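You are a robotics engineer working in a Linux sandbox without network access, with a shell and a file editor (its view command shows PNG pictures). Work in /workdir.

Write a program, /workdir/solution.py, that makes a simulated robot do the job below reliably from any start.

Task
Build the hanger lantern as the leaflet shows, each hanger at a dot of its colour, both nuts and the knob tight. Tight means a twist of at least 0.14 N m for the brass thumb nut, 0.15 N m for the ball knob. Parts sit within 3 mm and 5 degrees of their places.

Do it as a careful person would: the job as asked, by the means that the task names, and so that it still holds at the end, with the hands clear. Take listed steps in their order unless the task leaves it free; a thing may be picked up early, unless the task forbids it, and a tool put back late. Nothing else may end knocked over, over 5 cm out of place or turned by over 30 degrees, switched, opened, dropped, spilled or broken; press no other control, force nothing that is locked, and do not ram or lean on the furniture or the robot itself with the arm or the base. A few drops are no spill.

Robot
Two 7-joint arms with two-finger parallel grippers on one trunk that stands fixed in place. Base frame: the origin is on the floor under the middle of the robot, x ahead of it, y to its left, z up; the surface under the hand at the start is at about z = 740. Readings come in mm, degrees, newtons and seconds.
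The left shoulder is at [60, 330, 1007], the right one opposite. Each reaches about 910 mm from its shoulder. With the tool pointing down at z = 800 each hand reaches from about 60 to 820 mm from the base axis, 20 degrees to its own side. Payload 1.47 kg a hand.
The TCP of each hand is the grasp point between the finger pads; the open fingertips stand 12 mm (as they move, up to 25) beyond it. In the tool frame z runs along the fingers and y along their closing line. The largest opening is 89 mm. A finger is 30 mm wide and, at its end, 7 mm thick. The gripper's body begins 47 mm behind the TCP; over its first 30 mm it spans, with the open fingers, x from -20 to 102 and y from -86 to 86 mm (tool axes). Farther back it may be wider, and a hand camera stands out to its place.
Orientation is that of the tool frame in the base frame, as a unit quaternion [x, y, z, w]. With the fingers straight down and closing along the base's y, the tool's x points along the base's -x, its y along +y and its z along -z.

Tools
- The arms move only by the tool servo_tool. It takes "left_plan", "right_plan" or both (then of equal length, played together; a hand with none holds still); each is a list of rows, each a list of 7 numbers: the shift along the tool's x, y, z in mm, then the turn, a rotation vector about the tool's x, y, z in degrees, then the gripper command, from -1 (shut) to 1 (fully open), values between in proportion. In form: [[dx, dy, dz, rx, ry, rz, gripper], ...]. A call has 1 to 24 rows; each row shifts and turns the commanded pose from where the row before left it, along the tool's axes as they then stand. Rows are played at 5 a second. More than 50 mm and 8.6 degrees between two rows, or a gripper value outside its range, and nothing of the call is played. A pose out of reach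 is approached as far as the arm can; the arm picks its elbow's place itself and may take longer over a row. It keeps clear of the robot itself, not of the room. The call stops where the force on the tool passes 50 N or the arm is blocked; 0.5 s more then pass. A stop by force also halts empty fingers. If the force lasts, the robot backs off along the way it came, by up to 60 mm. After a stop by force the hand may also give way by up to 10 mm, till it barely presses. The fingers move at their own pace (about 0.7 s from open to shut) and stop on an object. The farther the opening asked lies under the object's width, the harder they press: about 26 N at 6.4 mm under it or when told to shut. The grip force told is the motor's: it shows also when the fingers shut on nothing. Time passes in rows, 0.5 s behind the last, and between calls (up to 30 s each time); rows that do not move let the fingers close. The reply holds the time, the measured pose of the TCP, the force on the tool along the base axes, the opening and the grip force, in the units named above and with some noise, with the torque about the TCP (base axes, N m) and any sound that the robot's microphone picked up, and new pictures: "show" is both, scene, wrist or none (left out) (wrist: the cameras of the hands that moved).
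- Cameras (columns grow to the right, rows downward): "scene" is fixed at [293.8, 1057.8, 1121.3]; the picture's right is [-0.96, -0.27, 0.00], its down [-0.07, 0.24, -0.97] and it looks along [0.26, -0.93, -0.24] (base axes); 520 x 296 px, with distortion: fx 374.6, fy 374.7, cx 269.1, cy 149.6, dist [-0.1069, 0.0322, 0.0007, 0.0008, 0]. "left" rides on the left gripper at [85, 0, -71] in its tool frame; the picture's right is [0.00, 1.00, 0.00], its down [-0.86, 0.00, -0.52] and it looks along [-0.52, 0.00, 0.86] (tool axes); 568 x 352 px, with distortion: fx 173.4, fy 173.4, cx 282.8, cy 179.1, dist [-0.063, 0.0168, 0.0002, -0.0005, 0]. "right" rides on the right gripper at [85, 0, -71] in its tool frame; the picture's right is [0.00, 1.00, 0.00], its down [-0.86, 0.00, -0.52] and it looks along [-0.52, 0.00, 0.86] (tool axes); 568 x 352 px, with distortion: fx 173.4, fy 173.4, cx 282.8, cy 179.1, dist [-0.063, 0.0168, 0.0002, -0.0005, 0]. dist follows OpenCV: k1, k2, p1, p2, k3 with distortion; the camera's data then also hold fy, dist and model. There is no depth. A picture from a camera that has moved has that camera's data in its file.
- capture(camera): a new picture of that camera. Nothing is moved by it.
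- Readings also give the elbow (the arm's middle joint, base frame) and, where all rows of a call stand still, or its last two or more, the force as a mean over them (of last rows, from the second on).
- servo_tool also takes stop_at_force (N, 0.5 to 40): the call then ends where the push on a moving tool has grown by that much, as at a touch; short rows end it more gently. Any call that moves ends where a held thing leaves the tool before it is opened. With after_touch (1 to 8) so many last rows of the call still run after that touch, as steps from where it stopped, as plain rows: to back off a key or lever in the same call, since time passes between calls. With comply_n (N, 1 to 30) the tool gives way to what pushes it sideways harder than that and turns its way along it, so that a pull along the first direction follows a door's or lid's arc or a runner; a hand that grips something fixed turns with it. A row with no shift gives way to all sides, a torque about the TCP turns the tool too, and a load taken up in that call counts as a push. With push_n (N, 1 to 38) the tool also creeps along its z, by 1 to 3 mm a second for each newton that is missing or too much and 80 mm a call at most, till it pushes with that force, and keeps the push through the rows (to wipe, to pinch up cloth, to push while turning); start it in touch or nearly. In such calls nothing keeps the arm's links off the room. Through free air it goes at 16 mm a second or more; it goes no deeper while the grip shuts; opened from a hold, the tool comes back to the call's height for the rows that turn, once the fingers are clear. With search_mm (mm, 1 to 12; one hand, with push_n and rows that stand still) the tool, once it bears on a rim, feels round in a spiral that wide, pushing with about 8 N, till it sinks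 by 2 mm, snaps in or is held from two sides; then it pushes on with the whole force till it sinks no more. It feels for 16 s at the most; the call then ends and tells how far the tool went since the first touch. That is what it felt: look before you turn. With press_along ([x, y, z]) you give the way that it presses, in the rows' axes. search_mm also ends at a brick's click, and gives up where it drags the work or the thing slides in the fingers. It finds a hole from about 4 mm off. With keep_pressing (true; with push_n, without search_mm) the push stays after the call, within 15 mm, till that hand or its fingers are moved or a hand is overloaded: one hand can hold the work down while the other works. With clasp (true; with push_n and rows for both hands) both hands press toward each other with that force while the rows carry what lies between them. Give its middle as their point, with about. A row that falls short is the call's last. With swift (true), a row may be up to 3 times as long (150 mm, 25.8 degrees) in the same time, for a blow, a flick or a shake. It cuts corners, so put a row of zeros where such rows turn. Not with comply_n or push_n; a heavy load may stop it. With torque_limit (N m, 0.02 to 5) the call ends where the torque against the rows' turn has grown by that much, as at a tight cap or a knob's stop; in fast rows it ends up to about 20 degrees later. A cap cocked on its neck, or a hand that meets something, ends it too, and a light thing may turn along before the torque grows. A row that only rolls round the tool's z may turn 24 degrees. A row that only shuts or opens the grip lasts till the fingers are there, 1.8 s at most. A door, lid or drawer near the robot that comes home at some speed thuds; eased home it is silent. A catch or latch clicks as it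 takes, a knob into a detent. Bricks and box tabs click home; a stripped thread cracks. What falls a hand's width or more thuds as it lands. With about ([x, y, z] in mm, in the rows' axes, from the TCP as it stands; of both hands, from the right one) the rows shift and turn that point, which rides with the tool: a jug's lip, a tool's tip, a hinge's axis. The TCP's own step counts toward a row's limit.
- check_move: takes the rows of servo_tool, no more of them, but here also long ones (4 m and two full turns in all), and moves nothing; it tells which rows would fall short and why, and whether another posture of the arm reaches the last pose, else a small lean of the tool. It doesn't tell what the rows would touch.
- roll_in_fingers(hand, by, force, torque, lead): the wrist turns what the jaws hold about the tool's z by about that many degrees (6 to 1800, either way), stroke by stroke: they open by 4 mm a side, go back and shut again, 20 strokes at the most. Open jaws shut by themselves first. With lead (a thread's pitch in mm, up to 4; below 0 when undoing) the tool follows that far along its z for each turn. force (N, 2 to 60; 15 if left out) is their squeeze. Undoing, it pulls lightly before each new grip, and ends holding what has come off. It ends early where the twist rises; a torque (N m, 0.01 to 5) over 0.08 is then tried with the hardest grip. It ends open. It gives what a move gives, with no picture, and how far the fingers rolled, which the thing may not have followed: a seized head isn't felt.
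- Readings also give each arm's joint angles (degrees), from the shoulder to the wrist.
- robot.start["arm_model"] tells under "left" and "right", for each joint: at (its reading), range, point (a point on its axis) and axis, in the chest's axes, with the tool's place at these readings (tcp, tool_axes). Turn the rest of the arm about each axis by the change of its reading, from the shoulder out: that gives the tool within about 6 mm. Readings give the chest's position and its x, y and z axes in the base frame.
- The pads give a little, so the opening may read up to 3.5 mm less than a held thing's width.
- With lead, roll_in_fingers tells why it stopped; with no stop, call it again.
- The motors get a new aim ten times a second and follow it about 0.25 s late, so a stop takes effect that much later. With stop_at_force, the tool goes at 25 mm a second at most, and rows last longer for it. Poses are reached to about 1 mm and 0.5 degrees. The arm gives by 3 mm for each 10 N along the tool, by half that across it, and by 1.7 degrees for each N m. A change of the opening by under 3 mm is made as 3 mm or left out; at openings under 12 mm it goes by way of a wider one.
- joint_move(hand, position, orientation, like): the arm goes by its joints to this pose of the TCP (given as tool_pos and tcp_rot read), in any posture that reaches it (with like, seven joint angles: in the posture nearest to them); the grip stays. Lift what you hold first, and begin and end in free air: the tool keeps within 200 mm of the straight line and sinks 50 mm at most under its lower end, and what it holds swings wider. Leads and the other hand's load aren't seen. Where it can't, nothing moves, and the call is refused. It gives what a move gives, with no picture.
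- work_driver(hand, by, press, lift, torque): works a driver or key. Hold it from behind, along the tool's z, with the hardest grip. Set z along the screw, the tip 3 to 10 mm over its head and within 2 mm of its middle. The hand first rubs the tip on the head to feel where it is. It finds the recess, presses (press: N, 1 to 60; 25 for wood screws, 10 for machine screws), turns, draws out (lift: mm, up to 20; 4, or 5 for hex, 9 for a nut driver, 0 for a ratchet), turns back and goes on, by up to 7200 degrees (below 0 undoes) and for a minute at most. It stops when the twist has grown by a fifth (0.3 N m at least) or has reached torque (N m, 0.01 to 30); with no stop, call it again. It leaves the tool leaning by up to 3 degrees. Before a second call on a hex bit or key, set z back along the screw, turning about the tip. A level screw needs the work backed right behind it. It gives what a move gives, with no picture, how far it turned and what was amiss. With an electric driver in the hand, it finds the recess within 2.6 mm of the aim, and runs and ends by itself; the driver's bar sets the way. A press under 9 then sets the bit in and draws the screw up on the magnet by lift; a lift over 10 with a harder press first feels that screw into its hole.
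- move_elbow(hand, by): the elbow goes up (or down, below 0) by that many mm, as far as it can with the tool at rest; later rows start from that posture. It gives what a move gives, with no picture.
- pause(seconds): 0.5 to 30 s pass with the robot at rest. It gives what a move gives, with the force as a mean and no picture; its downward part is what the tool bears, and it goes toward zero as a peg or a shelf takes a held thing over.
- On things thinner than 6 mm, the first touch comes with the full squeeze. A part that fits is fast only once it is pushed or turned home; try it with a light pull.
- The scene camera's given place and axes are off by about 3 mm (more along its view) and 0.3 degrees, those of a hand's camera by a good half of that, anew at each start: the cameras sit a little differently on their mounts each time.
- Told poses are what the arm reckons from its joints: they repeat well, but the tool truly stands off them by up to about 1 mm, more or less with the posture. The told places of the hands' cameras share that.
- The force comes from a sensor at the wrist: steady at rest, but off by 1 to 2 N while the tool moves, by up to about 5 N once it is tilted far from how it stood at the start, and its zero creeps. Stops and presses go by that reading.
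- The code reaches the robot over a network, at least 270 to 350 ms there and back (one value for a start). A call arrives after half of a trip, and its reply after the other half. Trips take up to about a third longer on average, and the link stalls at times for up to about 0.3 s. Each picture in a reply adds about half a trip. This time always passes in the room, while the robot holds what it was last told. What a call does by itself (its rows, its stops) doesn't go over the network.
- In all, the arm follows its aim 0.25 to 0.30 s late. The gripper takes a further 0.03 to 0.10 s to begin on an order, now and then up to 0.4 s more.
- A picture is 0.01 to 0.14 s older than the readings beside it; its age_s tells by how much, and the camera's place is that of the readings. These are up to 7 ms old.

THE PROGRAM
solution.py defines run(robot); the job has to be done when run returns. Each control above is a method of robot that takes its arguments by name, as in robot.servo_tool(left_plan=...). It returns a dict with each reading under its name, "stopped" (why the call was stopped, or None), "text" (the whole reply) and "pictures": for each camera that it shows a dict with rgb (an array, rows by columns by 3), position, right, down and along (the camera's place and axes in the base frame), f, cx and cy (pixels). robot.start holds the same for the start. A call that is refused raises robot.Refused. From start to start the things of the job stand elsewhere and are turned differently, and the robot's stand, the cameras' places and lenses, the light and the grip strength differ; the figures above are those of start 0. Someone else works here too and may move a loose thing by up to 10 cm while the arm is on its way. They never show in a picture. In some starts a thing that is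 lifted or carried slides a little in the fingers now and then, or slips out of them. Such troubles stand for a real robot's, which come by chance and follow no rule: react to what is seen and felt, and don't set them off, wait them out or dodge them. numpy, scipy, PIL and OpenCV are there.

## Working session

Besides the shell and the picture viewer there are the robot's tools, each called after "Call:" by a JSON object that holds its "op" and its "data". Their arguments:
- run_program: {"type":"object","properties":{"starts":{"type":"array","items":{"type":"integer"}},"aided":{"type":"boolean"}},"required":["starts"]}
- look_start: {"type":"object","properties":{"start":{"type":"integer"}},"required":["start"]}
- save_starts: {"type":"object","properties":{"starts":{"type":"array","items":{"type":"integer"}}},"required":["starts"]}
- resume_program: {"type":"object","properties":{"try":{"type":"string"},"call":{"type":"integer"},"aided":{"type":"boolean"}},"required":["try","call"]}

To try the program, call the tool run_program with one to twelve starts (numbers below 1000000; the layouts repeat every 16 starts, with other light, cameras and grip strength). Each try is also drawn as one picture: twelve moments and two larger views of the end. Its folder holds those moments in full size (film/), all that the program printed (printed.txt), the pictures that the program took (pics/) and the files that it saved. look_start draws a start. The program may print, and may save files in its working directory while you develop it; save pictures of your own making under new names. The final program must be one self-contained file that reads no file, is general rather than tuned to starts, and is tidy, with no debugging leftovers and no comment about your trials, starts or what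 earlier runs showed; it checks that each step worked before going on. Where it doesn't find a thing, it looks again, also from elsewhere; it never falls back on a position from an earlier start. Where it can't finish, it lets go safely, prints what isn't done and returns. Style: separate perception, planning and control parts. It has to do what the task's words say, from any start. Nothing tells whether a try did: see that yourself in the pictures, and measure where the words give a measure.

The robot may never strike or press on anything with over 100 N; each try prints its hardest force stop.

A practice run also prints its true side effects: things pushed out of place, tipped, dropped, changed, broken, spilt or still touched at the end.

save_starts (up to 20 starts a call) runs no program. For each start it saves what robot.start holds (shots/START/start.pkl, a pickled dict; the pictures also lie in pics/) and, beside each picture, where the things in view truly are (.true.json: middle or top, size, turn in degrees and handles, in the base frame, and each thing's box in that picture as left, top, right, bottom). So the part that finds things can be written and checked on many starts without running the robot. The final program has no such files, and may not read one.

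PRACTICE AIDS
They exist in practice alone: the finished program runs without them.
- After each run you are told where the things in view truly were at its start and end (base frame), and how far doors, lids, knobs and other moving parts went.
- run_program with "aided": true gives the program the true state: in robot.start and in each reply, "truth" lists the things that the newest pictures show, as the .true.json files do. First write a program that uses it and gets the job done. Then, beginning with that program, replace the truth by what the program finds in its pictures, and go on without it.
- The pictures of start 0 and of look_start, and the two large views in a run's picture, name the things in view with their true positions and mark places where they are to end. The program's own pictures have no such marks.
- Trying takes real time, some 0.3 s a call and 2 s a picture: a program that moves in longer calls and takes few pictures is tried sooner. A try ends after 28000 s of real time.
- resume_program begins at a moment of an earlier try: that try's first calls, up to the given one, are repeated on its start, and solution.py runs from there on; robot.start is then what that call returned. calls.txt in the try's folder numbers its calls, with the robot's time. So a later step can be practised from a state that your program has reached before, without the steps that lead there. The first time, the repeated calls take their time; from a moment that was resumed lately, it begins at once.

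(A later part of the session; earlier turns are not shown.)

```bash
cd /workdir; cat src/70_job.py
```

```text
# ======================================================================================================
# The job
# ======================================================================================================

def rays_down(slope):
    """Lines of sight from all round that fall at this slope."""
    return [rot(Z, azimuth) @ rot(Y, slope) @ X for azimuth in range(0, 360, 45)]


class Scout:
    """Takes the cameras to where they can see, and keeps the bench up to date."""

    # Where to look down from, in the site's frame. The first ones of each list are always used.
    BASE_EYES = ((0, 40, 440), (-110, 130, 420), (90, 130, 400), (-60, -60, 420))
    PART_EYES = ((-170, 190, 311), (-170, 350, 311), (10, 350, 311), (10, 190, 311))
    RACK_EYES = ((-190, -300, 421), (-50, -260, 421))
    SWEEP = [*product((-170, -20, 130), (-470, -320, -170, 150, 300, 450), [0]), (-170, 0, 0), (170, 0, 0), (0, 0, 200)]

    def __init__(self, bench, hands):
        self.bench, self.hands = bench, hands

    def by_nearness(self, point):
        return sorted(self.hands, key=lambda hand: np.linalg.norm(hand.planner.arm.shoulder - point))

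    def look_down(self, hand, eye):
        """A view of what lies under this point of the site, from straight above or nearly so."""
        ground = self.bench.site @ flat(eye)
        for farther, rays in product((1, 1.5), ([-Z], rays_down(78), rays_down(64))):
            plans = hand.planner.looks(ground, rays, farther * eye[2], hand.posture, hand.opening)
            for _, plan in feasible([(hand, plans)]):
                hand.travel(plan)
                return [hand.look()]
        return []

    def look_round(self, hand, point, distance, slope=55, but=()):
        """Two views of a point, about a quarter turn apart."""
        views, rays = [], rays_down(slope) + rays_down(slope + 18)
        while len(views) < 2:
            offers = ((hand, hand.planner.looks(point, some, farther * distance, hand.posture, hand.opening, but))
                      for farther in (1, 1.35) for some in (rays[:len(rays) // 2], rays))
            _, plan = next(feasible(offers), (None, None))
            if not plan:
                break
            hand.travel(plan)
            views.append(hand.look())
            rays = [ray for ray in rays if abs(unit(flat(ray)) @ unit(flat(plan.aim))) < 0.5]
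        return views

    def find_base(self, hand):
        bench, views = self.bench, []
        for eye in self.BASE_EYES:
            views += self.look_down(hand, eye)
            for _, base in search(views, BASE_LOOK, bench.site.p, (220, 220)) if views else ():
                bench.site = bench.lantern = upright(base.p, wrap(base.yaw, 180))
                bench.base_seen = True
                return views
        raise Trouble("the lantern's base is not to be seen")

    def calibrate(self, hand, views):
        """Sets the hand's camera right from views with open fingers and two more of the base. Gives them all."""
        hand.shape_fingers(25.0)
        views = views + self.look_round(hand, self.bench.lantern @ (100 * Z), 290, 62, but=[BASE])
        hand.lens, base = calibrate(views, self.bench.lantern)
        views = [view.through(hand.lens) for view in views]
        if support(views[-2:], BASE, base) < LIKELY:
            raise Trouble(f"the {hand.side} camera does not show the base clearly")
        self.bench.lantern = upright(base.p, base.yaw)
        return views

    def survey_parts(self, hand):
        bench = self.bench
        views = self.calibrate(hand, self.find_base(hand))
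        bench.site = bench.lantern
        bench.dots = dict(zip(SOCKETS, dot_paints(views, bench.lantern)))
        hand.shape_fingers(0.0)
        views = sum((self.look_down(hand, eye) for eye in self.PART_EYES), [])
        for kind in LOOSE_KINDS:
            self.note(views, kind, bench.site @ [-10, 250, 0], (250, 320))

    def leave_shelves(self, hand):
        """A hand that starts at the shelves first comes straight out of them."""
        site = self.bench.site
        nearest = min(solid.at(site.inv @ hand.pose).skin(20)[:, 1].min() for solid in gripper(hand.gap))
        if nearest < SHELF_FRONT + 5:
            hand.creep(hand.aim + (SHELF_FRONT + 10 - nearest) * site.R[:, 1])

    def survey_racks(self, hand):
        bench = self.bench
        self.leave_shelves(hand)
        views = self.calibrate(hand, sum((self.look_down(hand, eye) for eye in self.RACK_EYES), []))
        for kind in HANGER_KINDS:
            for hanger in self.note(views, kind, bench.site @ [-60, -310, 0], (170, 140)):
                hanger.sure = True

    def note(self, views, kind, middle, span, stray=False):
        """Adds to the bench such parts of the kind as it lacks and the views show in this area."""
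        bench = self.bench
        lacking, others = bench.lacking(kind), bench.things([RACK])
        if not (lacking and views):
            return []
        if stray:
            found = [bench.stray(kind, pose) for _, pose in self.strays(views, kind, middle, span, others)[:1]]
        else:
            found = [Piece(kind, pose) for _, pose in search(
                views, kind.look, flat(middle) + bench.site.p[2] * Z, span, lacking, others, bench.on_table)]
        found = [piece for piece in found if not bench.shunned(piece)]
        for piece in found:
            bench.add(piece)
        return found

    def strays(self, views, kind, middle, span, others):
        """Scores and poses for a part that may rest in any way and on any top, the surest first."""
        bench, look = self.bench, FALLEN_LOOKS.get(kind.look, kind.look)
        if kind in HANGER_KINDS:
            middle = flat(middle) + bench.site.p[2] * Z
            return (search(views, look, middle, span, 1, others)
                    or search_fallen_hanger(views, look, middle, span + 130, [*others, LEAFLET.at(bench.site)]))
        found = [search(views, look, flat(middle) + floor.top * Z, span, 1, others, bench.bears)
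                 for floor in bench.floors() if floor.overhang(middle) < span]
        return sorted(sum(found, []), key=first, reverse=True)

    def inspect(self, piece, moves=2):
        """Replaces a piece by what close views show where it should be, or nearby."""
        bench, kind = self.bench, piece.kind
        hand = self.by_nearness(piece.heart)[0].alone()
        hand.shape_fingers(min(kind.width + OPEN_BY, 45.0))
        views = self.look_round(hand, piece.heart, kind.viewed_from, but=[piece])
        bench.pieces.remove(piece)
        found = self.note(views, kind, piece.heart, 30, piece.stray) or self.note(views, kind, piece.heart, 140, True)
        for seen in found:
            seen.sure = not moves or np.linalg.norm(flat(seen.heart - piece.heart)) < 0.15 * kind.viewed_from
            if not seen.sure:
                self.inspect(seen, moves - 1)

    def locate(self, kind):
        """A loose part of the kind: one that was lost, or else the nearest. Missing ones are looked for first."""
        bench = self.bench
        unswept, last_seen = list(self.SWEEP), bench.site @ [-20, 250, 0]
        while True:
            if not bench.lacking(kind):
                piece = min(bench.loose(kind),
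                            key=lambda piece: (not piece.stray, np.linalg.norm(piece.pose.p - bench.site.p)))
                if piece.sure:
                    return piece
                last_seen = piece.heart
                self.inspect(piece)
            elif unswept:
                unswept.sort(key=lambda spot: np.linalg.norm(bench.site @ spot - last_seen))
                spot = unswept.pop(0)
                hand = self.by_nearness(bench.site @ spot)[0].alone()
                self.note(self.look_down(hand, spot + 1.3 * kind.viewed_from * Z), kind, bench.site @ spot, 130, True)
            else:
                bench.snags.clear()
                raise Trouble(f"a {kind.name} is not to be seen")

    def sight_hold(self, hand):
        """Measures how the part sits in the fingers."""
        view = hand.look()
        if hand.piece:
            hand.hold, slid = track_hold(view, hand.piece.kind, hand.known_hold, self.bench.things())
            hand.known_hold = hand.hold if slid else hand.known_hold
        return view

    def sight(self, hand, turns=(0,)):
        """Measures the lantern, and the part in the fingers, from where the hand is."""
        bench, view = self.bench, self.sight_hold(hand)
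        bench.set_lantern(*track_lantern([view], bench, [solid.at(view.tool) for solid in hand.load], turns))
        return view

    def measure(self, views, piece, least=None):
        """A piece's pose near where it should be, or None if the views don't show it there."""
        if not views:
            return None
        look, others = piece.look, self.bench.things([piece])
        doubt = ((1.2, 1.2, 0.5, 0.01, 0.01, 0.01) if piece.kind.small
                 else (1.5, 1.5, 1.0, *np.minimum(look.doubt[3:], 1.5)))
        pose = fit(views, look.shape, piece.pose, doubt, others)
        return pose if likeness(views, look, pose, others) > (least or 0.8 * look.least) else None


class Job:
    """Builds the lantern part by part, in the leaflet's order."""

    TRIES = 12
    WORKPLACE = np.array([580.0, 40.0, 749.0])
    STATION = -112.5                       # the side of the site from which hangers are set in
    HOPS = ((0, 0), (0, 0), (1.5, 0), (-1.5, 0), (0, 1.4), (0, -1.4), (3, 0), (-3, 0),
            (1.8, 1.8), (-1.8, -1.8), (1.8, -1.8), (-1.8, 1.8))
    SHAKES, BESIDE_BORE = (0.8, 1.3, 1.8), (0, 4.8)
    CAUGHT, JAMMED = 7.0, 20.0
    HOLD_DOWN, FREE_TURNS, MOST_TURNS = 15.0, 5.4, 8
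    SNUG, SPARE_TORQUE = 0.11, 0.005

    def __init__(self, robot):
        self.bench = Bench(upright(self.WORKPLACE))
        self.left, self.right = self.hands = [Hand(robot, side, self.bench) for side in ("left", "right")]
        self.left.partner, self.right.partner = self.right, self.left
        self.scout = Scout(self.bench, self.hands)
        self.surveyed = False

    def survey(self):
        self.scout.survey_parts(self.left)
        self.scout.survey_racks(self.right.alone())
        self.right.park()
        self.surveyed = True

    def advance(self):
        """Does the next thing that is to do."""
        if not self.surveyed:
            return self.survey()
        for kind in LEAFLET_ORDER:
            for piece in self.bench.fitted(kind):
                if kind.torque and not piece.tight:
                    return self.tighten(piece)
            if len(self.bench.fitted(kind)) < kind.count:
                return self.add(kind)

    def build(self):
        """Goes on to the end. A step that fails is begun anew from what is then to be seen, a number of times."""
        bench, most, idle = self.bench, 0, 0
        while self.undone():
            try:
                self.advance()
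            except Trouble as trouble:
                print(f"Trying again, as {trouble}.")
                bench.setbacks += 1
            else:
                bench.setbacks = 0
            progress = sum(bool(piece.seat) + piece.tight for piece in bench.pieces)
            most, idle = max(most, progress), 0 if progress > most else idle + 1
            if idle > self.TRIES:
                raise Trouble("the work does not get on")
        for hand in self.hands:
            hand.park()

    def add(self, kind):
        """Fits one more part of the kind. One that has fallen or is hard to get at is only set down elsewhere."""
        if kind is LIDS:
            self.turn_lantern(self.bench.site.yaw, 8.0)
        piece = self.scout.locate(kind)
        if piece.fallen:
            seat, hands = None, self.scout.by_nearness(piece.heart)
        elif kind in HANGER_KINDS:
            seat, hands = self.present_dot(kind), [self.right]
        else:
            seat, hands = self.bench.free_seats(kind)[0], self.hands
        self.bench.snags.append(piece.heart)
        hand, plan = next(feasible((hand, hand.planner.picking(piece, seat)) for hand in hands), (None, None))
        if not plan:
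            piece.sure, seat = False, None
            hand, plan = first_plan((hand, hand.planner.fetching(piece)) for hand in hands)
        try:
            self.move(hand.alone(), piece, plan, seat)
        except Slipped:
            self.withdraw(hand, piece)
            if not seat or np.linalg.norm(flat(piece.pose.p - self.bench.place_of(kind, seat).p)) > 8:
                self.bench.lose(piece)
                raise
            piece.seat = seat
        if seat:
            self.confirm(hand, piece, kind.rest)

    def move(self, hand, piece, picking, seat):
        """Takes the piece to its seat or, without one, to a better place. If that fails, it is put back."""
        trail = []
        try:
            self.take(hand, piece, picking, piece.kind.widths[:1] if seat else piece.kind.widths)
            if seat:
                self.bring(hand, seat, trail)
            else:
                self.resettle(hand)
        except Trouble:
            if hand.piece:
                self.put_back(hand, picking, trail)
            raise

    def take(self, hand, piece, plan, widths):
        kind, (frame, grip) = piece.kind, plan.aim
        hand.travel(plan)
        seen = self.scout.measure([hand.look()], piece)
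        piece.sure = False
        if not seen:
            raise Trouble(f"the {kind.name} is no longer where it was")
        frame, piece.pose = seen @ piece.pose.inv @ frame, seen
        hover, grasp = backed(frame @ grip, kind.clear), frame @ grip
        hand.go(hover)
        hand.creep(grasp, slack=0.0 if piece.standing else 4.0)
        hand.fingers(0.0)
        if not min(widths) - 2.5 < hand.gap < max(widths) + 2.5:
            hand.fingers(plan.opening)
            hand.go(hover, pace=10)
            raise Trouble(f"the fingers did not close on the {kind.name} as they should")
        self.bench.pieces.remove(piece)
        self.bench.in_hand, self.bench.snags = [piece], []
        hand.piece, hand.gripped = piece, hand.gap
        hand.hold = hand.known_hold = grip.inv + (hand.pose.inv @ grasp.p) * [1, 0, 1]
        if hand.go(grasp + LIFT * Z, pace=10, stop_at_force=self.JAMMED if piece.standing else self.CAUGHT):
            hand.go(grasp, pace=10)
            self.let_go(hand)
            raise Trouble(f"the {kind.name} is caught on something")
        self.scout.sight_hold(hand)

    def bring(self, hand, seat, trail):
        """Carries the held part to its seat, lowers it in and leaves it there. Notes its way in on the trail."""
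        bench, piece, kind = self.bench, hand.piece, hand.piece.kind
        ways = partial(hand.planner.placing, piece, hand.aim @ hand.hold, hand.hold, seat, hand.posture)
        _, plan = first_plan((hand, ways(margin)) for margin in Planner.MARGINS)
        seat, twist, lead_in = plan.aim
        hand.travel(plan)
        hand.go(*plan.way[1:len(lead_in) + 1])
        trail += plan.way[:len(lead_in) + 1]
        self.approach(hand, seat, trail)
        self.lower(hand, seat)
        if twist:
            hand.go(hand.aim - 0.7 * Z)
            hand.screw(twist, (hand.aim @ hand.hold).p)
        piece.seat, piece.pose = seat, bench.place_of(kind, seat) + kind.rest * Z
        self.let_go(hand)

    def approach(self, hand, seat, trail):
        """Goes from the first stop before the seat to the last, and measures at each."""
        kind = hand.piece.kind
        self.scout.sight(hand)
        for stop in kind.stops[1:]:
            hand.creep(stop_before(self.bench.place_of(kind, seat), hand.hold, stop))
            trail.append(hand.aim)
            (self.scout.sight_hold if kind.covers else self.scout.sight)(hand)

    def lower(self, hand, seat):
        """Lowers the held part into its seat. Where it lands beside its guide, it is lifted and tried a little aside.

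        A threaded part is first set on the thread's tip on purpose, and once more if it then slides in the fingers:
        that is the level under which it has to sink.
        """
        kind, gauged = hand.piece.kind, []
        hops = list(self.HOPS[bool(kind.torque):])
        while hops:
            gauging = bool(kind.torque) and len(gauged) < 2 and hand.known_hold not in gauged
            place, hop = self.bench.place_of(kind, seat), self.BESIDE_BORE if gauging else hops.pop(0)
            over, under = (stop_before(place, hand.hold, (*hop, up)) for up in (kind.entry + 4, kind.rest - 6))
            hand.go(over, pace=3)
            height = self.sink(hand, place, under, () if gauging else self.SHAKES)
            if kind.torque and not gauging and not height > kind.rest - 4:
                raise Trouble(f"the {kind.name} does not meet the thread")
            if not gauging and height < kind.seated:
                return
            if abs(height - kind.entry) < 5 and (gauging or not kind.torque):
                hand.hold = hand.known_hold = hand.hold + (kind.entry - height) * hand.pose.R[2]
            gauged += [hand.known_hold] * gauging
            hand.go(over, pace=5)
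            if kind.covers:
                hand.go(*[stop_before(place, hand.hold, stop) for stop in kind.stops[::-1]], pace=12)
                self.approach(hand, seat, [])
            else:
                self.scout.sight(hand)
        raise Trouble(f"the {kind.name} does not go into its seat")

    def sink(self, hand, place, under, shakes=SHAKES):
        """Goes down as far as the held part will, shaking it ever more where it catches.

        Gives its height over its place, which is not a number if it has met nothing.
        """
        kind = hand.piece.kind
        for count, shake in enumerate((*shakes, None)):
            if not hand.feel(under):
                return np.nan
            height = ((hand.pose @ hand.hold).p - place.p)[2]
            on_rim = count <= bool(kind.torque) and kind not in HANGER_KINDS
            if not shake or not kind.seated <= height < kind.entry + (1.5 if on_rim else -2.5):
                return height
            pressed = hand.aim - 0.8 * Z
            hand.go(*[(pressed + shake * heading(60 * i)).turned(rot(Z, shake * np.sin(2.1 * i)), place.p)
                      for i in range(12)], pressed)

    def resettle(self, hand):
        """Stands the held part up if it had fallen or, failing that, puts it where it can be taken in a better grip."""
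        piece, planner = hand.piece, hand.planner
        manners = (planner.standing, planner.shifting) if piece.fallen else (planner.shifting,)
        _, plan = first_plan((hand, self.useful_first(piece.kind, ways(piece, hand.hold, hand.posture, margin)))
                             for ways in manners for margin in Planner.MARGINS)
        self.set_down(hand, plan, plan.aim)
        piece.pose, piece.fallen = plan.aim, plan.aim.tilt > 45
        self.let_go(hand)

    def useful_first(self, kind, plans):
        """Plans to set a part down, led by the best one after which a hand can take it in a fitting grip."""
        for plan in plans[:30]:
            piece = self.bench.stray(kind, plan.aim)
            seat = None if piece.fallen else self.bench.free_seats(kind)[0]
            if seat and kind in HANGER_KINDS or any(hand.planner.picking(piece, seat) for hand in self.hands):
                return [plan, *plans]
        return plans

    def set_down(self, hand, plan, place):
        """Carries the held part to the plan's first pose and lowers it to its place under that."""
        hand.travel(plan)
        for hop in self.HOPS[1:]:
            self.scout.sight_hold(hand)
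            hand.creep(stop_before(place, hand.hold, (*hop, LIFT - 8)))
            if not self.sink(hand, place, stop_before(place, hand.hold, (*hop, -14))) > 10:
                return
            hand.go(stop_before(place, hand.hold, (*hop, LIFT - 8)), pace=5)
        raise Trouble(f"the {hand.piece.kind.name} does not come down in its place")

    def put_back(self, hand, picking, trail):
        """Goes back along the trail and sets the held part down where it was taken, or else on what is under it."""
        piece = hand.piece
        try:
            hand.go(*trail[::-1], pace=8)
            self.set_down(hand, replace(picking, way=picking.way[-1:], q=hand.planner.end_of(picking)), picking.aim[0])
        except Trouble:
            if not hand.piece:
                raise
            self.ground(hand)
        piece.stray = True
        self.let_go(hand)

    def ground(self, hand):
        """Lowers the held part onto whatever is under it."""
        with suppress(OutOfReach):
            hand.go(hand.aim - 400 * Z, pace=4, stop_at_force=3)
        hand.piece.pose = hand.pose @ hand.hold

    def let_go(self, hand):
        piece, hand.piece = hand.piece, None
        self.withdraw(hand, piece)

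    def withdraw(self, hand, piece):
        """Opens the fingers a little and takes them away from the piece that they held."""
        kind = piece.kind
        self.bench.pieces.append(piece)
        self.bench.in_hand = []
        aside = hand.aim + kind.shy * hand.aim.R[:, 1]
        hand.play([(aside, max(kind.width, hand.gripped) + kind.release)] * 3)
        hand.leave(backed(aside, kind.clear))

    def confirm(self, hand, piece, height=0.0):
        """Checks by picture that a part that was just left is at this height over its seat."""
        kind, bench = piece.kind, self.bench
        for looks in (lambda: [self.scout.sight(hand)],
                      lambda: self.scout.look_round(hand, piece.heart, 200, but=[BASE, *bench.pieces])):
            views = looks()
            piece.pose = bench.place_of(kind, piece.seat) + height * Z
            seen = self.scout.measure(views, piece, FAINT)
            if seen and np.linalg.norm(seen.p - piece.pose.p) < 3.2 and (piece.pose.inv @ seen).tilt < 4:
                return
        if piece.tight:
            piece.tight = False
        elif seen and kind not in HANGER_KINDS:
            piece.seat, piece.pose, piece.sure = None, seen, True
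        else:
            bench.lose(piece)
        raise Trouble(f"the {kind.name} is not in its place")

    def tighten(self, piece):
        """Screws a nut or the knob home with one hand, while the other keeps the base from turning along."""
        hand, plan, helper, pressing = self.team_for(piece)
        helper.travel(pressing)
        try:
            helper.creep(pressing.way[1])
            self.screw_home(hand, piece, plan, helper)
        finally:
            hand.park()
            helper.leave(helper.aim + 7 * Z, pressing.way[0])
            helper.park()

    def team_for(self, piece):
        """A hand with a plan for the strokes, and the other with one to hold the base down out of its way."""
        for hand in self.hands:
            hand.park()
        teams = self.hands, self.hands[::-1]
        for tilt, angle, (hand, helper) in product((0, 4, 8, 12, 18), (240, 168, 120, 96, 72), teams):
            if hand.planner.screwing(piece, tilt, angle, hand.posture):
                for _, pressing in feasible([(helper, helper.planner.pressing(helper.posture))]):
                    helper.planner.stay(pressing)
                    for _, plan in feasible([(hand, hand.planner.screwing(piece, tilt, angle, hand.posture))]):
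                        return hand, plan, helper, pressing
                    helper.park()
        raise Trouble(f"the arms cannot get at the {piece.kind.name} to tighten it")

    def screw_home(self, hand, piece, plan, helper):
        """Runs it down, then has the base held and goes on till the wrist has twice felt the torque asked for.

        A stop by torque springs back a little, so two strokes follow in which the pads slip.
        """
        kind, (grip, angle), stalls = piece.kind, plan.aim, []
        hand.travel(plan)
        self.scout.sight(hand)
        hand.creep(grip + piece.pose.p)
        stroke, short = partial(hand.stroke, hand.aim, piece.pose.p, plan.opening), min(angle, 120)
        try:
            for _ in range(int(self.FREE_TURNS * 360 / angle)):
                if stroke(angle, torque_limit=self.SNUG):
                    break
            helper.bear_down(self.HOLD_DOWN)
            while sum(stalls[-3:]) < 2:
                stalls.append(stroke(short, torque_limit=kind.torque + self.SPARE_TORQUE))
                if len(stalls) * short > self.MOST_TURNS * 360 or hand.gap < kind.width - 3:
                    raise Trouble(f"the {kind.name} does not get tight")
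            stroke(short)
            stroke(short)
        finally:
            hand.fingers(plan.opening)
            hand.leave(backed(hand.aim, kind.clear - 10))
        piece.tight = True
        self.confirm(hand, piece)

    def present_dot(self, kind):
        """Turns a free dot of the hanger's colour to the station, and gives its seat.

        The yellow ones are brought round one way and the teal ones the other, which ends about where it began.
        """
        bench, sense = self.bench, 1 if kind is YELLOWS else -1
        yaws = {seat: bench.site.yaw + self.STATION - seat.yaw for seat in bench.free_seats(kind)}
        seat = min(yaws, key=lambda seat: (sense * (yaws[seat] - bench.lantern.yaw) + 30) % 360)
        self.turn_lantern(yaws[seat], 5.0)
        return seat

    def turn_lantern(self, yaw, tolerance):
        """Turns the lantern in its jig, with open fingers that push on the two nuts."""
        bench = self.bench
        for _ in range(4):
            angle = np.clip(wrap(yaw - bench.lantern.yaw), -100, 100)
            if abs(angle) < tolerance:
                return
            hand, plan = first_plan((hand, hand.planner.turning(angle, tilt, hand.posture))
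                                    for tilt in (0, 1.5, 3, 4.5) for hand in self.hands[::-1])
            hand.alone().travel(plan)
            planned = bench.lantern
            self.scout.sight(hand)
            above, down, *turning, raised, clear = (pose + bench.lantern.p - planned.p for pose in plan.way)
            hand.go(above)
            hand.creep(down)
            hand.go(*turning)
            bench.set_lantern(upright(bench.lantern.p, bench.lantern.yaw + angle), bench.play)
            hand.leave(raised)
            self.scout.sight(hand, turns=(0, -4, 4, -8, 8))
            hand.leave(clear)
        raise Trouble("the lantern does not turn as it should")

    def give_up(self):
        """Sets down what is still held, and takes the hands away."""
        for hand in self.hands:
            with suppress(Trouble):
                if hand.piece:
                    self.ground(hand)
                    self.let_go(hand)
                hand.park()

    def undone(self):
        lacking = [f"{kind.count - len(self.bench.fitted(kind))} x {kind.name} not fitted" for kind in LEAFLET_ORDER
                   if len(self.bench.fitted(kind)) < kind.count]
        return lacking + [f"{piece.kind.name} not tight" for piece in self.bench.fitted(NUTS, KNOBS) if not piece.tight]


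def run(robot):
    job = Job(robot)
    try:
        job.build()
        print("The lantern is built.")
    except Exception as trouble:          # whatever it was, the hands have to end safely
        job.give_up()
        print(f"Stopped, as {trouble}. Not done: {', '.join(job.undone()) or 'the last check'}.")
```

```bash
cd /workdir; cat src/30_vision.py src/27_kinds.py src/34_track.py
```

```text
# ======================================================================================================
# Perception
# ======================================================================================================

@dataclass(frozen=True, eq=False)
class Lens:
    """How a camera truly sits against its told place."""

    seat: Pose = upright(0 * Z)


def camera_pose(picture):
    left, _, right = np.linalg.svd(np.array([picture[axis] for axis in ("right", "down", "along")], float).T)
    return Pose(np.array(picture["position"], float), left @ right)


def sample(image, pixels):
    pixels = pixels.astype(np.float32)
    return cv2.remap(image, pixels[..., 0], pixels[..., 1], cv2.INTER_LINEAR)


class View:
    """A hand camera's picture, with the tool's pose and the fingers' opening at that moment."""

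    def __init__(self, picture, lens, mount, gap):
        self.picture, self.lens, self.gap = picture, lens, gap
        self.told = camera_pose(picture)
        self.tool = self.told @ mount.inv
        self.rgb = np.asarray(picture["rgb"], np.float32)[..., :3]
        self.light = 255 * (self.rgb / 255) ** 2.2
        self.grain = self._grain()
        self.free = self.clear_of([solid.at(self.tool) for solid in gripper(gap)[:9]])

    @property
    def pose(self):
        return self.told @ self.lens.seat

    def through(self, lens):
        view = copy.copy(self)
        view.lens = lens
        return view

    def project(self, points):
        local = self.pose.inv @ points
        x, y = np.moveaxis(np.clip(local[..., :2] / np.maximum(local[..., 2:], 1e-3), -3, 3), -1, 0)
        k1, k2, p1, p2, k3 = self.picture["dist"]
        r2 = x * x + y * y
        gain = 1 + r2 * (k1 + r2 * (k2 + r2 * k3))
        u = x * gain + 2 * p1 * x * y + p2 * (r2 + 2 * x * x)
        v = y * gain + 2 * p2 * x * y + p1 * (r2 + 2 * y * y)
        return np.stack([self.picture["f"] * u + self.picture["cx"], self.picture["fy"] * v + self.picture["cy"]], -1)

    def _grain(self):
        """The direction of the edge at each pixel, as a doubled angle, with a length of 1 where it is sharp."""
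        level = cv2.GaussianBlur(200 * np.log(self.rgb + 40), (0, 0), 0.6)
        du, dv = (cv2.Scharr(level, cv2.CV_32F, *order, scale=1 / 32) for order in ((1, 0), (0, 1)))
        uu, vv, uv = (du * du).sum(-1), (dv * dv).sum(-1), (du * dv).sum(-1)
        angle = np.arctan2(2 * uv, uu - vv) / 2
        pixels, aside = np.dstack(np.indices(uu.shape)[::-1]), 2.5 * np.dstack([np.cos(angle), np.sin(angle)])
        shading = np.minimum(sample(uu + vv, pixels + aside), sample(uu + vv, pixels - aside))
        return np.dstack([uu - vv, 2 * uv]) / (uu + vv + 4 * shading + 7.0 ** 2)[..., None]

    def clear_of(self, solids):
        """1 where the picture shows none of the solids, nor its own border."""
        clear = np.zeros(self.rgb.shape[:2], np.float32)
        clear[4:-4, 4:-4] = 1
        for solid in solids:
            points = solid.skin(20)
            points = points[(self.pose.inv @ points)[:, 2] > 15]
            if len(points):
                cv2.fillConvexPoly(clear, cv2.convexHull(self.project(points).round().astype(np.int32)), 0)
        return clear

    def unhidden(self, marks, others):
        solids = [solid.at(self.tool) for solid in gripper(self.gap)[:9]]
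        inside = np.abs(self.project(marks[:, 0]) / self.rgb.shape[1::-1] - 0.5).max(-1) < 0.485
        return inside & ~hidden(self.pose.p, marks[:, 0], solids, 1.2) & ~hidden(self.pose.p, marks[:, 0], others, 0.3)

    def across(self, points, directions):
        """Where edge marks fall in the picture, and the unit vectors across them."""
        pixels = self.project(points)
        return pixels, unit(self.project(points + 0.1 * directions) - pixels)[..., ::-1] * [1, -1]

    def agreement(self, pixels, normals, grain):
        doubled = np.stack([normals[..., 0] ** 2 - normals[..., 1] ** 2, 2 * normals.prod(-1)], -1)
        return (sample(grain, pixels) * doubled).sum(-1)

    def blurred(self, blur):
        return cv2.GaussianBlur(self.grain, (0, 0), blur) * self.free[..., None]

    def snap(self, marks, reach):
        """The picture's edge nearest to each mark: its pixel, the direction across it, and how clear it is."""
        pixels, normals = self.across(marks[:, 0], marks[:, 1])
        steps = np.arange(-reach - 2, reach + 2.1, 0.25)
        line = pixels[:, None] + steps[:, None] * normals[:, None]
        profile = np.mean([sample(self.light, line + shift * normals[:, None, ::-1] * [1, -1])
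                           for shift in (-0.7, 0, 0.7)], 0)
        slope = 4 * np.linalg.norm(gaussian_filter1d(profile, 2.4, axis=1, order=1), axis=-1)
        slope /= 2.2 * (profile.mean((1, 2))[:, None] / 255 + 0.01) ** 0.545
        peaks = np.sqrt(slope) * np.exp(-0.5 * (steps / reach) ** 2) * (np.abs(steps) <= reach)
        peaks *= (slope >= np.roll(slope, 1, 1)) & (slope >= np.roll(slope, -1, 1))
        rows, best = np.arange(len(marks)), np.clip(peaks.argmax(1), 1, len(steps) - 2)
        before, top, after = (slope[rows, best + i] for i in (-1, 0, 1))
        offsets = steps[best] + 0.25 * np.clip((before - after) / (2 * (before - 2 * top + after) - 1e-9), -1, 1)
        found = pixels + offsets[:, None] * normals
        aligned = self.agreement(found[None], normals[None], self.grain)[0] > 0.1
        return found, normals, (peaks[rows, best] > 0) * aligned * np.clip((top - 2.5) / 8, 0, 1)

    def colours(self, points):
        if not len(points):
            return np.zeros((0, 3))
        pixels = self.project(points)[None]
        return sample(self.rgb, pixels)[0][sample(self.free, pixels)[0] > 0.99]


def visible(view, shape, pose, others=()):
    """The shape's edge marks, in its own frame, that the view can show."""
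    marks = shape.outline(pose.inv @ view.pose.p)
    return marks if others is None else marks[view.unhidden(carried(marks, pose), others)]


def nudged(pose, change):
    """The pose shifted by the first three numbers and turned about its origin by the next three."""
    return Pose(pose.p + change[:3], rot(change[3:6], 1) @ pose.R)


def adjust(scene, doubt, reaches):
    """The numbers, each near zero within its doubt, that lay scene(numbers) best on the pictures' edges.

    A scene is a list of (view, shape, pose, solids in the way); None for the last leaves out the gripper too.
    """
    doubt = np.asarray(doubt, float)
    scaled = np.zeros(len(doubt))
    for reach in reaches:
        matches = []
        for view, shape, pose, others in scene(scaled * doubt):
            marks = visible(view, shape, pose, others)
            matches.append((marks[:, 0], *view.snap(carried(marks, pose), reach)) if len(marks) else None)

        def misfit(trial):
            off = np.concatenate([np.zeros(0)] + [
                ((view.project(pose @ match[0]) - match[1]) * match[2]).sum(-1) * np.sqrt(match[3])
                for (view, _, pose, _), match in zip(scene(trial * doubt), matches) if match])
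            soft = 0.2 * reach
            return np.r_[np.sign(off) * soft * np.sqrt(np.log1p((off / soft) ** 2)) / 0.4, trial]

        scaled = least_squares(misfit, scaled, max_nfev=12).x
    return scaled * doubt


def fit(views, shape, guess, doubt, others=(), reaches=(4, 3, 2, 1.5)):
    """The pose near the guess at which the shape lies on the pictures' edges."""
    return nudged(guess, adjust(lambda change: [(view, shape, nudged(guess, change), others) for view in views],
                                doubt, reaches))


def support(views, shape, pose, others=()):
    """How much of the shape's outline the pictures show at this pose, from about 0 to 1."""
    total, count = 0.0, 12
    for view in views:
        marks = carried(visible(view, shape, pose, others), pose)
        if len(marks):
            total += view.agreement(*view.across(marks[None, :, 0], marks[None, :, 1]), view.grain).sum()
            count += len(marks)
    return total / count


def scan(views, shape, pose, span, step, blur, tile=24):
    """The places round the pose, on its level and best first, where the pictures show the shape's outline."""
    count = tile * np.ceil(2 * np.broadcast_to(span, 2) / (tile * step)).astype(int)
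    shifts = step * np.stack(np.meshgrid(*[np.arange(n) - (n - 1) / 2 for n in count], [0], indexing="ij"), -1)[:, :, 0]
    total, weight = np.zeros((2, *count))
    for view in views:
        grain = view.blurred(blur)
        for i, j in np.ndindex(*count // tile):
            part = np.s_[i * tile:(i + 1) * tile, j * tile:(j + 1) * tile]
            middle = shifts[part].mean((0, 1))
            marks = carried(visible(view, shape, pose + middle, None), pose)
            marks = marks[np.unique(np.linspace(0, len(marks) - 1, 70).astype(int))]
            normals = view.across(marks[:, 0] + middle, marks[:, 1])[1]
            pixels = view.project(marks[:, 0] + shifts[part].reshape(-1, 1, 3))
            total[part] += view.agreement(pixels, normals, grain).mean(-1).reshape(tile, tile)
            weight[part] += sample(view.free, pixels).mean(-1).reshape(tile, tile)
    score = total / (weight + 0.4)
    peaks = np.argwhere((score == maximum_filter(score, int(16 / step))) & (score > 0.05))
    return sorted([(score[i, j], pose + shifts[i, j]) for i, j in peaks], key=lambda peak: -peak[0])


@dataclass(frozen=True, eq=False)
class Look:
    """How a kind of part is told in pictures."""

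    shape: Shape
    paint: str
    spots: np.ndarray                     # points of the part that show its paint
    lies: tuple = (upright(0 * Z),)       # the ways it may rest on a level top
    sketch: Shape = None                  # an outline that all these have in common, on the first one's level
    doubt: tuple = (3, 3, 3, 0.01, 0.01, 0.01)
    key: Shape = None                     # edges that tell its turn where the outline doesn't
    brass: tuple = ()                     # points of a brass fitting on it
    least: float = 0.3                    # the likeness from which on it counts as seen
    sinking: float = 0.03                 # how much each mm that a fit floats or sinks in speaks against it


def lying(azimuth, height, middle, tilt=90):
    """A part on its side, with the point that far along its axis at the height."""
    axes = rot(Z, azimuth) @ rot(Y, tilt)
    return Pose(height * Z - axes @ (middle * Z), axes)


def toppled(look, height, step, tilts=(90,), **changes):
    """The look of a round part that may also rest at these tilts, with its middle at this height."""
    middle = look.shape.middle[2]
    lies = (*look.lies, *[lying(azimuth, height, middle, tilt) for tilt in tilts for azimuth in range(0, 360, step)])
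    spots = ring(0.6 * height, middle)[:, 0]
    return replace(look, **{"spots": spots, "lies": lies, "doubt": (3, 3, 3, 0.01, 0.01, 3), **changes})


SLOPES = (np.eye(3), *[rot(heading(azimuth), 11) for azimuth in range(0, 360, 60)])
BASE_LOOK = Look(BASE, "wood", ring(45, BASE_TOP)[:, 0], tuple(upright(0 * Z, yaw) for yaw in range(0, 180, 5)),
                 Shape((ring(89, BASE_TOP), ring(30.1, BASE_TOP))), (3, 3, 3, 0.01, 0.01, 3))
CANDLE_LOOK = Look(CANDLE, "cream", ring(14, 94)[:, 0])
SLEEVE_LOOK = Look(SLEEVE, "pale", ring(27, 130)[:, 0])
BEAD_LOOK = Look(BEAD, "wood", ring(6, 12)[:, 0],
                 tuple(pose + level * Z for level in (0, TABLE_LEVEL)
                       for pose in (upright(0 * Z), *[lying(azimuth, 10.5, 8) for azimuth in range(0, 180, 20)])),
                 Shape(balls=((10.5, 5, (-20, 20)),)))
NUT_LOOK = Look(NUT, "brass", ring(6.5, 11)[:, 0])
DISC_LOOK = Look(DISC, "wood", ring(35, DISC_TOP)[:, 0],
                 tuple(Pose(7 * Z, slope @ rot(Z, yaw)) for yaw in (0, 11, 22, 34) for slope in SLOPES),
                 Shape((ring(75, DISC_TOP, step=9), ring(12, HUB_TOP), ring(12, DISC_TOP)), DISC.posts),
                 (3, 3, 5, 5, 5, 6), DISC_HOLES)
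LID_LOOK = Look(LID, "pale", ring(45, 14)[:, 0], doubt=(3, 3, 3, 2, 2, 0.01))
KNOB_LOOK = Look(KNOB, "teal", ring(6, 24)[:, 0])
HANGER_LOOKS = [Look(HANGER, paint, lines((0, 0, 250), (0, 0, 222), (40, 0, 160), step=12)[:, 0],
                     (upright(HANGER_SEAT * Z),), doubt=(3, 3, 0.6, 1.2, 1.2, 3)) for paint in ("yellow", "teal")]
FALLEN_LOOKS = {
    CANDLE_LOOK: toppled(CANDLE_LOOK, 22.3, 12), SLEEVE_LOOK: toppled(SLEEVE_LOOK, 29.1, 12),
    NUT_LOOK: toppled(replace(NUT_LOOK, lies=(upright(0 * Z), lying(0, 6, 6, 180))), 9.9, 24, least=0.13),
    KNOB_LOOK: toppled(KNOB_LOOK, 13.7, 30, (82, 137, 170), sketch=Shape(balls=((13.7, 15, (-20, 40)),)),
                       doubt=(3, 3, 3, 3, 3, 3), brass=np.concatenate([ring(5.5, 0), ring(7.4, 3)])[:, 0], sinking=0.1),
    LID_LOOK: replace(LID_LOOK, lies=tuple(Pose(7 * Z, slope) for slope in SLOPES), doubt=(3, 3, 5, 5, 5, 0.01))}

OPEN_BY, LIFT, PAD = 15.0, 38.0, 15.65
SPANNER_GAP, SPANNER_TRAIL, SPANNER_SLACK = 74.0, 33.0, 12.0
ALL_ROUND = tuple(range(0, 360, 15))


@dataclass(frozen=True, eq=False)
class Kind:
    """How a kind of part is taken and set in its seat."""

    name: str
    look: Look
    seats: tuple                          # in the lantern's frame
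    widths: tuple                         # what the fingers read on it as it is fitted, and crosswise when it lies
    floor: float                          # how low on it the fingertips go
    entry: float                          # how far over its seat it meets what guides it in
    stops: tuple                          # where to look on the way in: behind, to the right of and over the seat
    leans: tuple = (0, 5, 10, 16, 24, 35)         # how far the fingers may lean from upright to take it
    low_leans: tuple = (55, 35, 48, 62, 40, 28)   # the same when it lies on its side
    sides: tuple = ALL_ROUND              # the azimuths at which it can be gripped
    turns: tuple = ALL_ROUND              # the turns with which it fits its seat
    aheads: tuple = (8,)                  # how far past its axis leaning fingers may go
    clear: float = 45.0                   # how far back along the fingers the hand is clear of it
    release: float = 6.0                  # how much the fingers open to let it go
    shy: float = 0.0                      # how far the hand moves to its right meanwhile
    covers: bool = False                  # whether it hides the lantern from the camera once it is over its seat
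    reversible: float = 0.0               # its height, if either end may be up
    torque: float = 0.0                   # what makes it tight, if it has a thread

    @property
    def shape(self):
        return self.look.shape

    @property
    def width(self):
        return self.widths[0]

    @property
    def count(self):
        return 4 if self.shape is HANGER else len(self.seats)

    @property
    def small(self):
        return max(solid.half.max() for solid in self.shape.solids) < 20

    @property
    def viewed_from(self):
        """How far off a camera sees it best."""
        return 170 if self.small else 360 if self.shape is HANGER else 230

    @property
    def waist(self):
        """Where along its axis it is taken when it doesn't stand."""
        return self.floor + 6

    @property
    def rest(self):
        """How far over its seat it comes to rest when it is set down."""
        return self.entry - THREAD_LEAD_IN if self.torque else 0.0

    @property
    def seated(self):
        """The height over its seat under which it has gone in."""
        return self.rest + 1.2 if self.torque else 3.3

    def load(self, hold):
        return [solid.at(hold) for solid in self.shape.solids]

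    def reversed(self, pose):
        return pose @ Pose(self.reversible * Z, rot(X, 180))

    def grip(self, azimuth, tilt, ahead=8):
        """The tool's pose in the part's frame."""
        axes = lean(azimuth, tilt)
        tip = np.clip(0.4 * tilt, -8, ahead) * heading(azimuth) + (self.floor + PAD * abs(axes[2, 0])) * Z
        return Pose(tip - fingertip(self.width) * axes[:, 2], axes)


def seats_at(height, places=(0,)):
    return tuple(upright([0, y, height]) for y in places)


SOCKETS = tuple(upright(HANGER_RADIUS * heading(station) + HANGER_SEAT * Z, station) for station in STATIONS)
CANDLES = Kind("candle", CANDLE_LOOK, seats_at(CANDLE_SEAT), (44.7,), 45, 12, ((80, 0, 26), (0, 0, 18)),
               leans=(45, 55, 38), aheads=(-1,), clear=65, release=5)
SLEEVES = Kind("sleeve", SLEEVE_LOOK, seats_at(SLEEVE_SEAT), (57.7,), 96, 6, ((80, 0, 120), (0, 0, 120), (0, 0, 13)),
               leans=(78, 70, 85), aheads=(2,), clear=65, release=4, reversible=135)
BEADS = Kind("bead", BEAD_LOOK, seats_at(POST_TOP, POST_PLACES), (20.6, 15.5), 2, 36, ((0, 0, 54), (0, 0, 41)),
             low_leans=(0, 5, 10, 16, 24, 35, 48), reversible=16)
DISCS = Kind("disc", DISC_LOOK, seats_at(DISC_SEAT), (24.1,), 11, 20, ((100, 0, 36), (0, 0, 25)), turns=(0, 180),
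             clear=65, covers=True)
NUTS = Kind("nut", NUT_LOOK, seats_at(DISC_SEAT + DISC_TOP, POST_PLACES), (19.9, 11.5), 2, 11.4,
            ((0, 0, 30), (0, 0, 16)), torque=0.14)
YELLOWS, TEALS = (
    Kind(f"{look.paint} hanger", look, SOCKETS, (15.9, 7.0), 229.6, 24, ((0, 60, LIFT), (0, 22, 31), (0, 0, 30)),
         leans=(20, 26, 14, 32), low_leans=(58, 45, 70, 33, 22, 11, 0), sides=(90,), turns=(0,), aheads=(7, -3),
         clear=40, release=4.5, shy=2, reversible=HANGER_LENGTH) for look in HANGER_LOOKS)
LIDS = Kind("lid", LID_LOOK, seats_at(LID_SEAT), (31.9,), 17, 32, ((105, 0, 56), (0, 0, 51), (0, 0, 47)), covers=True)
KNOBS = Kind("knob", KNOB_LOOK, seats_at(KNOB_SEAT), (27.0, 32.5), 11, 10, ((0, 0, 28), (0, 0, 15)),
             leans=(16, 24, 10, 5, 0, 35), torque=0.15)

LOOSE_KINDS, HANGER_KINDS = (SLEEVES, CANDLES, LIDS, DISCS, KNOBS, NUTS, BEADS), (YELLOWS, TEALS)
LEAFLET_ORDER = (CANDLES, SLEEVES, BEADS, DISCS, NUTS, YELLOWS, TEALS, LIDS, KNOBS)


def track_lantern(views, bench, held=(), turns=(0,)):
    """The lantern's pose and its disc's play, near what the bench has or turned from that by one of the turns."""
    parts = [(BASE, None, bench.things([BASE]))]
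    parts += [(piece.kind.shape, piece.seat, bench.things([piece])) for piece in bench.fitted(DISCS, LIDS)]

    def scene(lantern, play):
        return [(view, shape, lantern @ play @ seat if seat else lantern, [*others, *held])
                for view in views for shape, seat, others in parts]

    def fitted(turn):
        def poses(numbers):
            return (nudged(upright(bench.lantern.p, bench.lantern.yaw + turn), numbers),
                    nudged(bench.play, np.insert(numbers[6:], 2, [0, 0, 0])))

        doubt = (1.5, 1.5, 0.8, 0.2, 0.2, 1.5, 0.3, 0.3, 0.3)
        return poses(adjust(lambda numbers: scene(*poses(numbers)), doubt, (5, 3, 2, 1.5)))

    return max(map(fitted, turns), key=lambda pair: sum(support([view], *rest) for view, *rest in scene(*pair)))


def track_hold(view, kind, hold, others):
    """The held part's pose in the tool frame, and whether it has left the given one.

    Between the pads it may slide, mostly down, and swing about the closing line.
    """
    pads = (fingertip(kind.width) - 10) * Z
    down = unit(view.tool.R[2] * [-1, 0, -1])
    ways = np.array([np.cross(Y, down), Y, down]).T
    sag, sway = (0.25, 0.7) if kind.small else (1.0, 2.0)

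    def fitted(guess, doubt):
        def moved(numbers):
            return (guess.turned(rot(numbers[3:6], 1), pads) + ways @ numbers[:3]) @ upright(0 * Z, numbers[6])

        pose = moved(adjust(lambda numbers: [(view, kind.shape, view.tool @ moved(numbers), others)],
                            (*doubt, 0.3, sway, 0.3, 2), (4, 3, 2, 1.5)))
        aside, _, drop = (pose @ (hold.inv @ pads) - pads) @ ways
        unlikely = 0.03 * aside ** 2 + 0.0025 * abs(drop) / sag
        return support([view], kind.shape, view.tool @ pose, others) - unlikely, pose

    shifts = np.array(list(product(sag * np.linspace(-3, 3, 5), [0], np.arange(-4.5, 25 * sag + 6, 1.5)))) @ ways.T
    grain, guesses = view.blurred(1.0), []
    for swing in np.arange(-5, 5.1, 0.5) * sway:
        swung = hold.turned(rot(Y, swing), pads)
        marks = carried(visible(view, kind.shape, view.tool @ swung, None), view.tool @ swung)
        pixels = view.project(marks[:, 0] + shifts[:, None] @ view.tool.R.T)
        scores = view.agreement(pixels, view.across(marks[:, 0], marks[:, 1])[1], grain).mean(-1)
        guesses.append((scores.max() - 0.002 * abs(swing), swung + shifts[scores.argmax()]))
    firm = fitted(hold, (0.7, 0.15, sag))
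    slid = max([fitted(guess, (0.4, 0.15, 1)) for _, guess in sorted(guesses, key=first)[-3:]], key=first)
    return (slid[1], True) if slid[0] > firm[0] + 0.08 else (firm[1], False)


def dot_paints(views, base):
    """The paint of the dot at each of the base's stations. Yellow and teal take turns, and yellow is the redder."""
    dots = base @ [DOT_RADIUS * heading(station) + BASE_TOP * Z for station in STATIONS]
    colours = [np.concatenate([view.colours(dots[start::2]) for view in views]) + 8 for start in (0, 1)]
    even, odd = (np.median(np.log(some[:, 0] / some[:, 2])) for some in colours)
    if not abs(even - odd) > 0.15:
        raise Trouble("the colours of the dots are not clear")
    return 4 * (["yellow", "teal"] if even > odd else ["teal", "yellow"])
```

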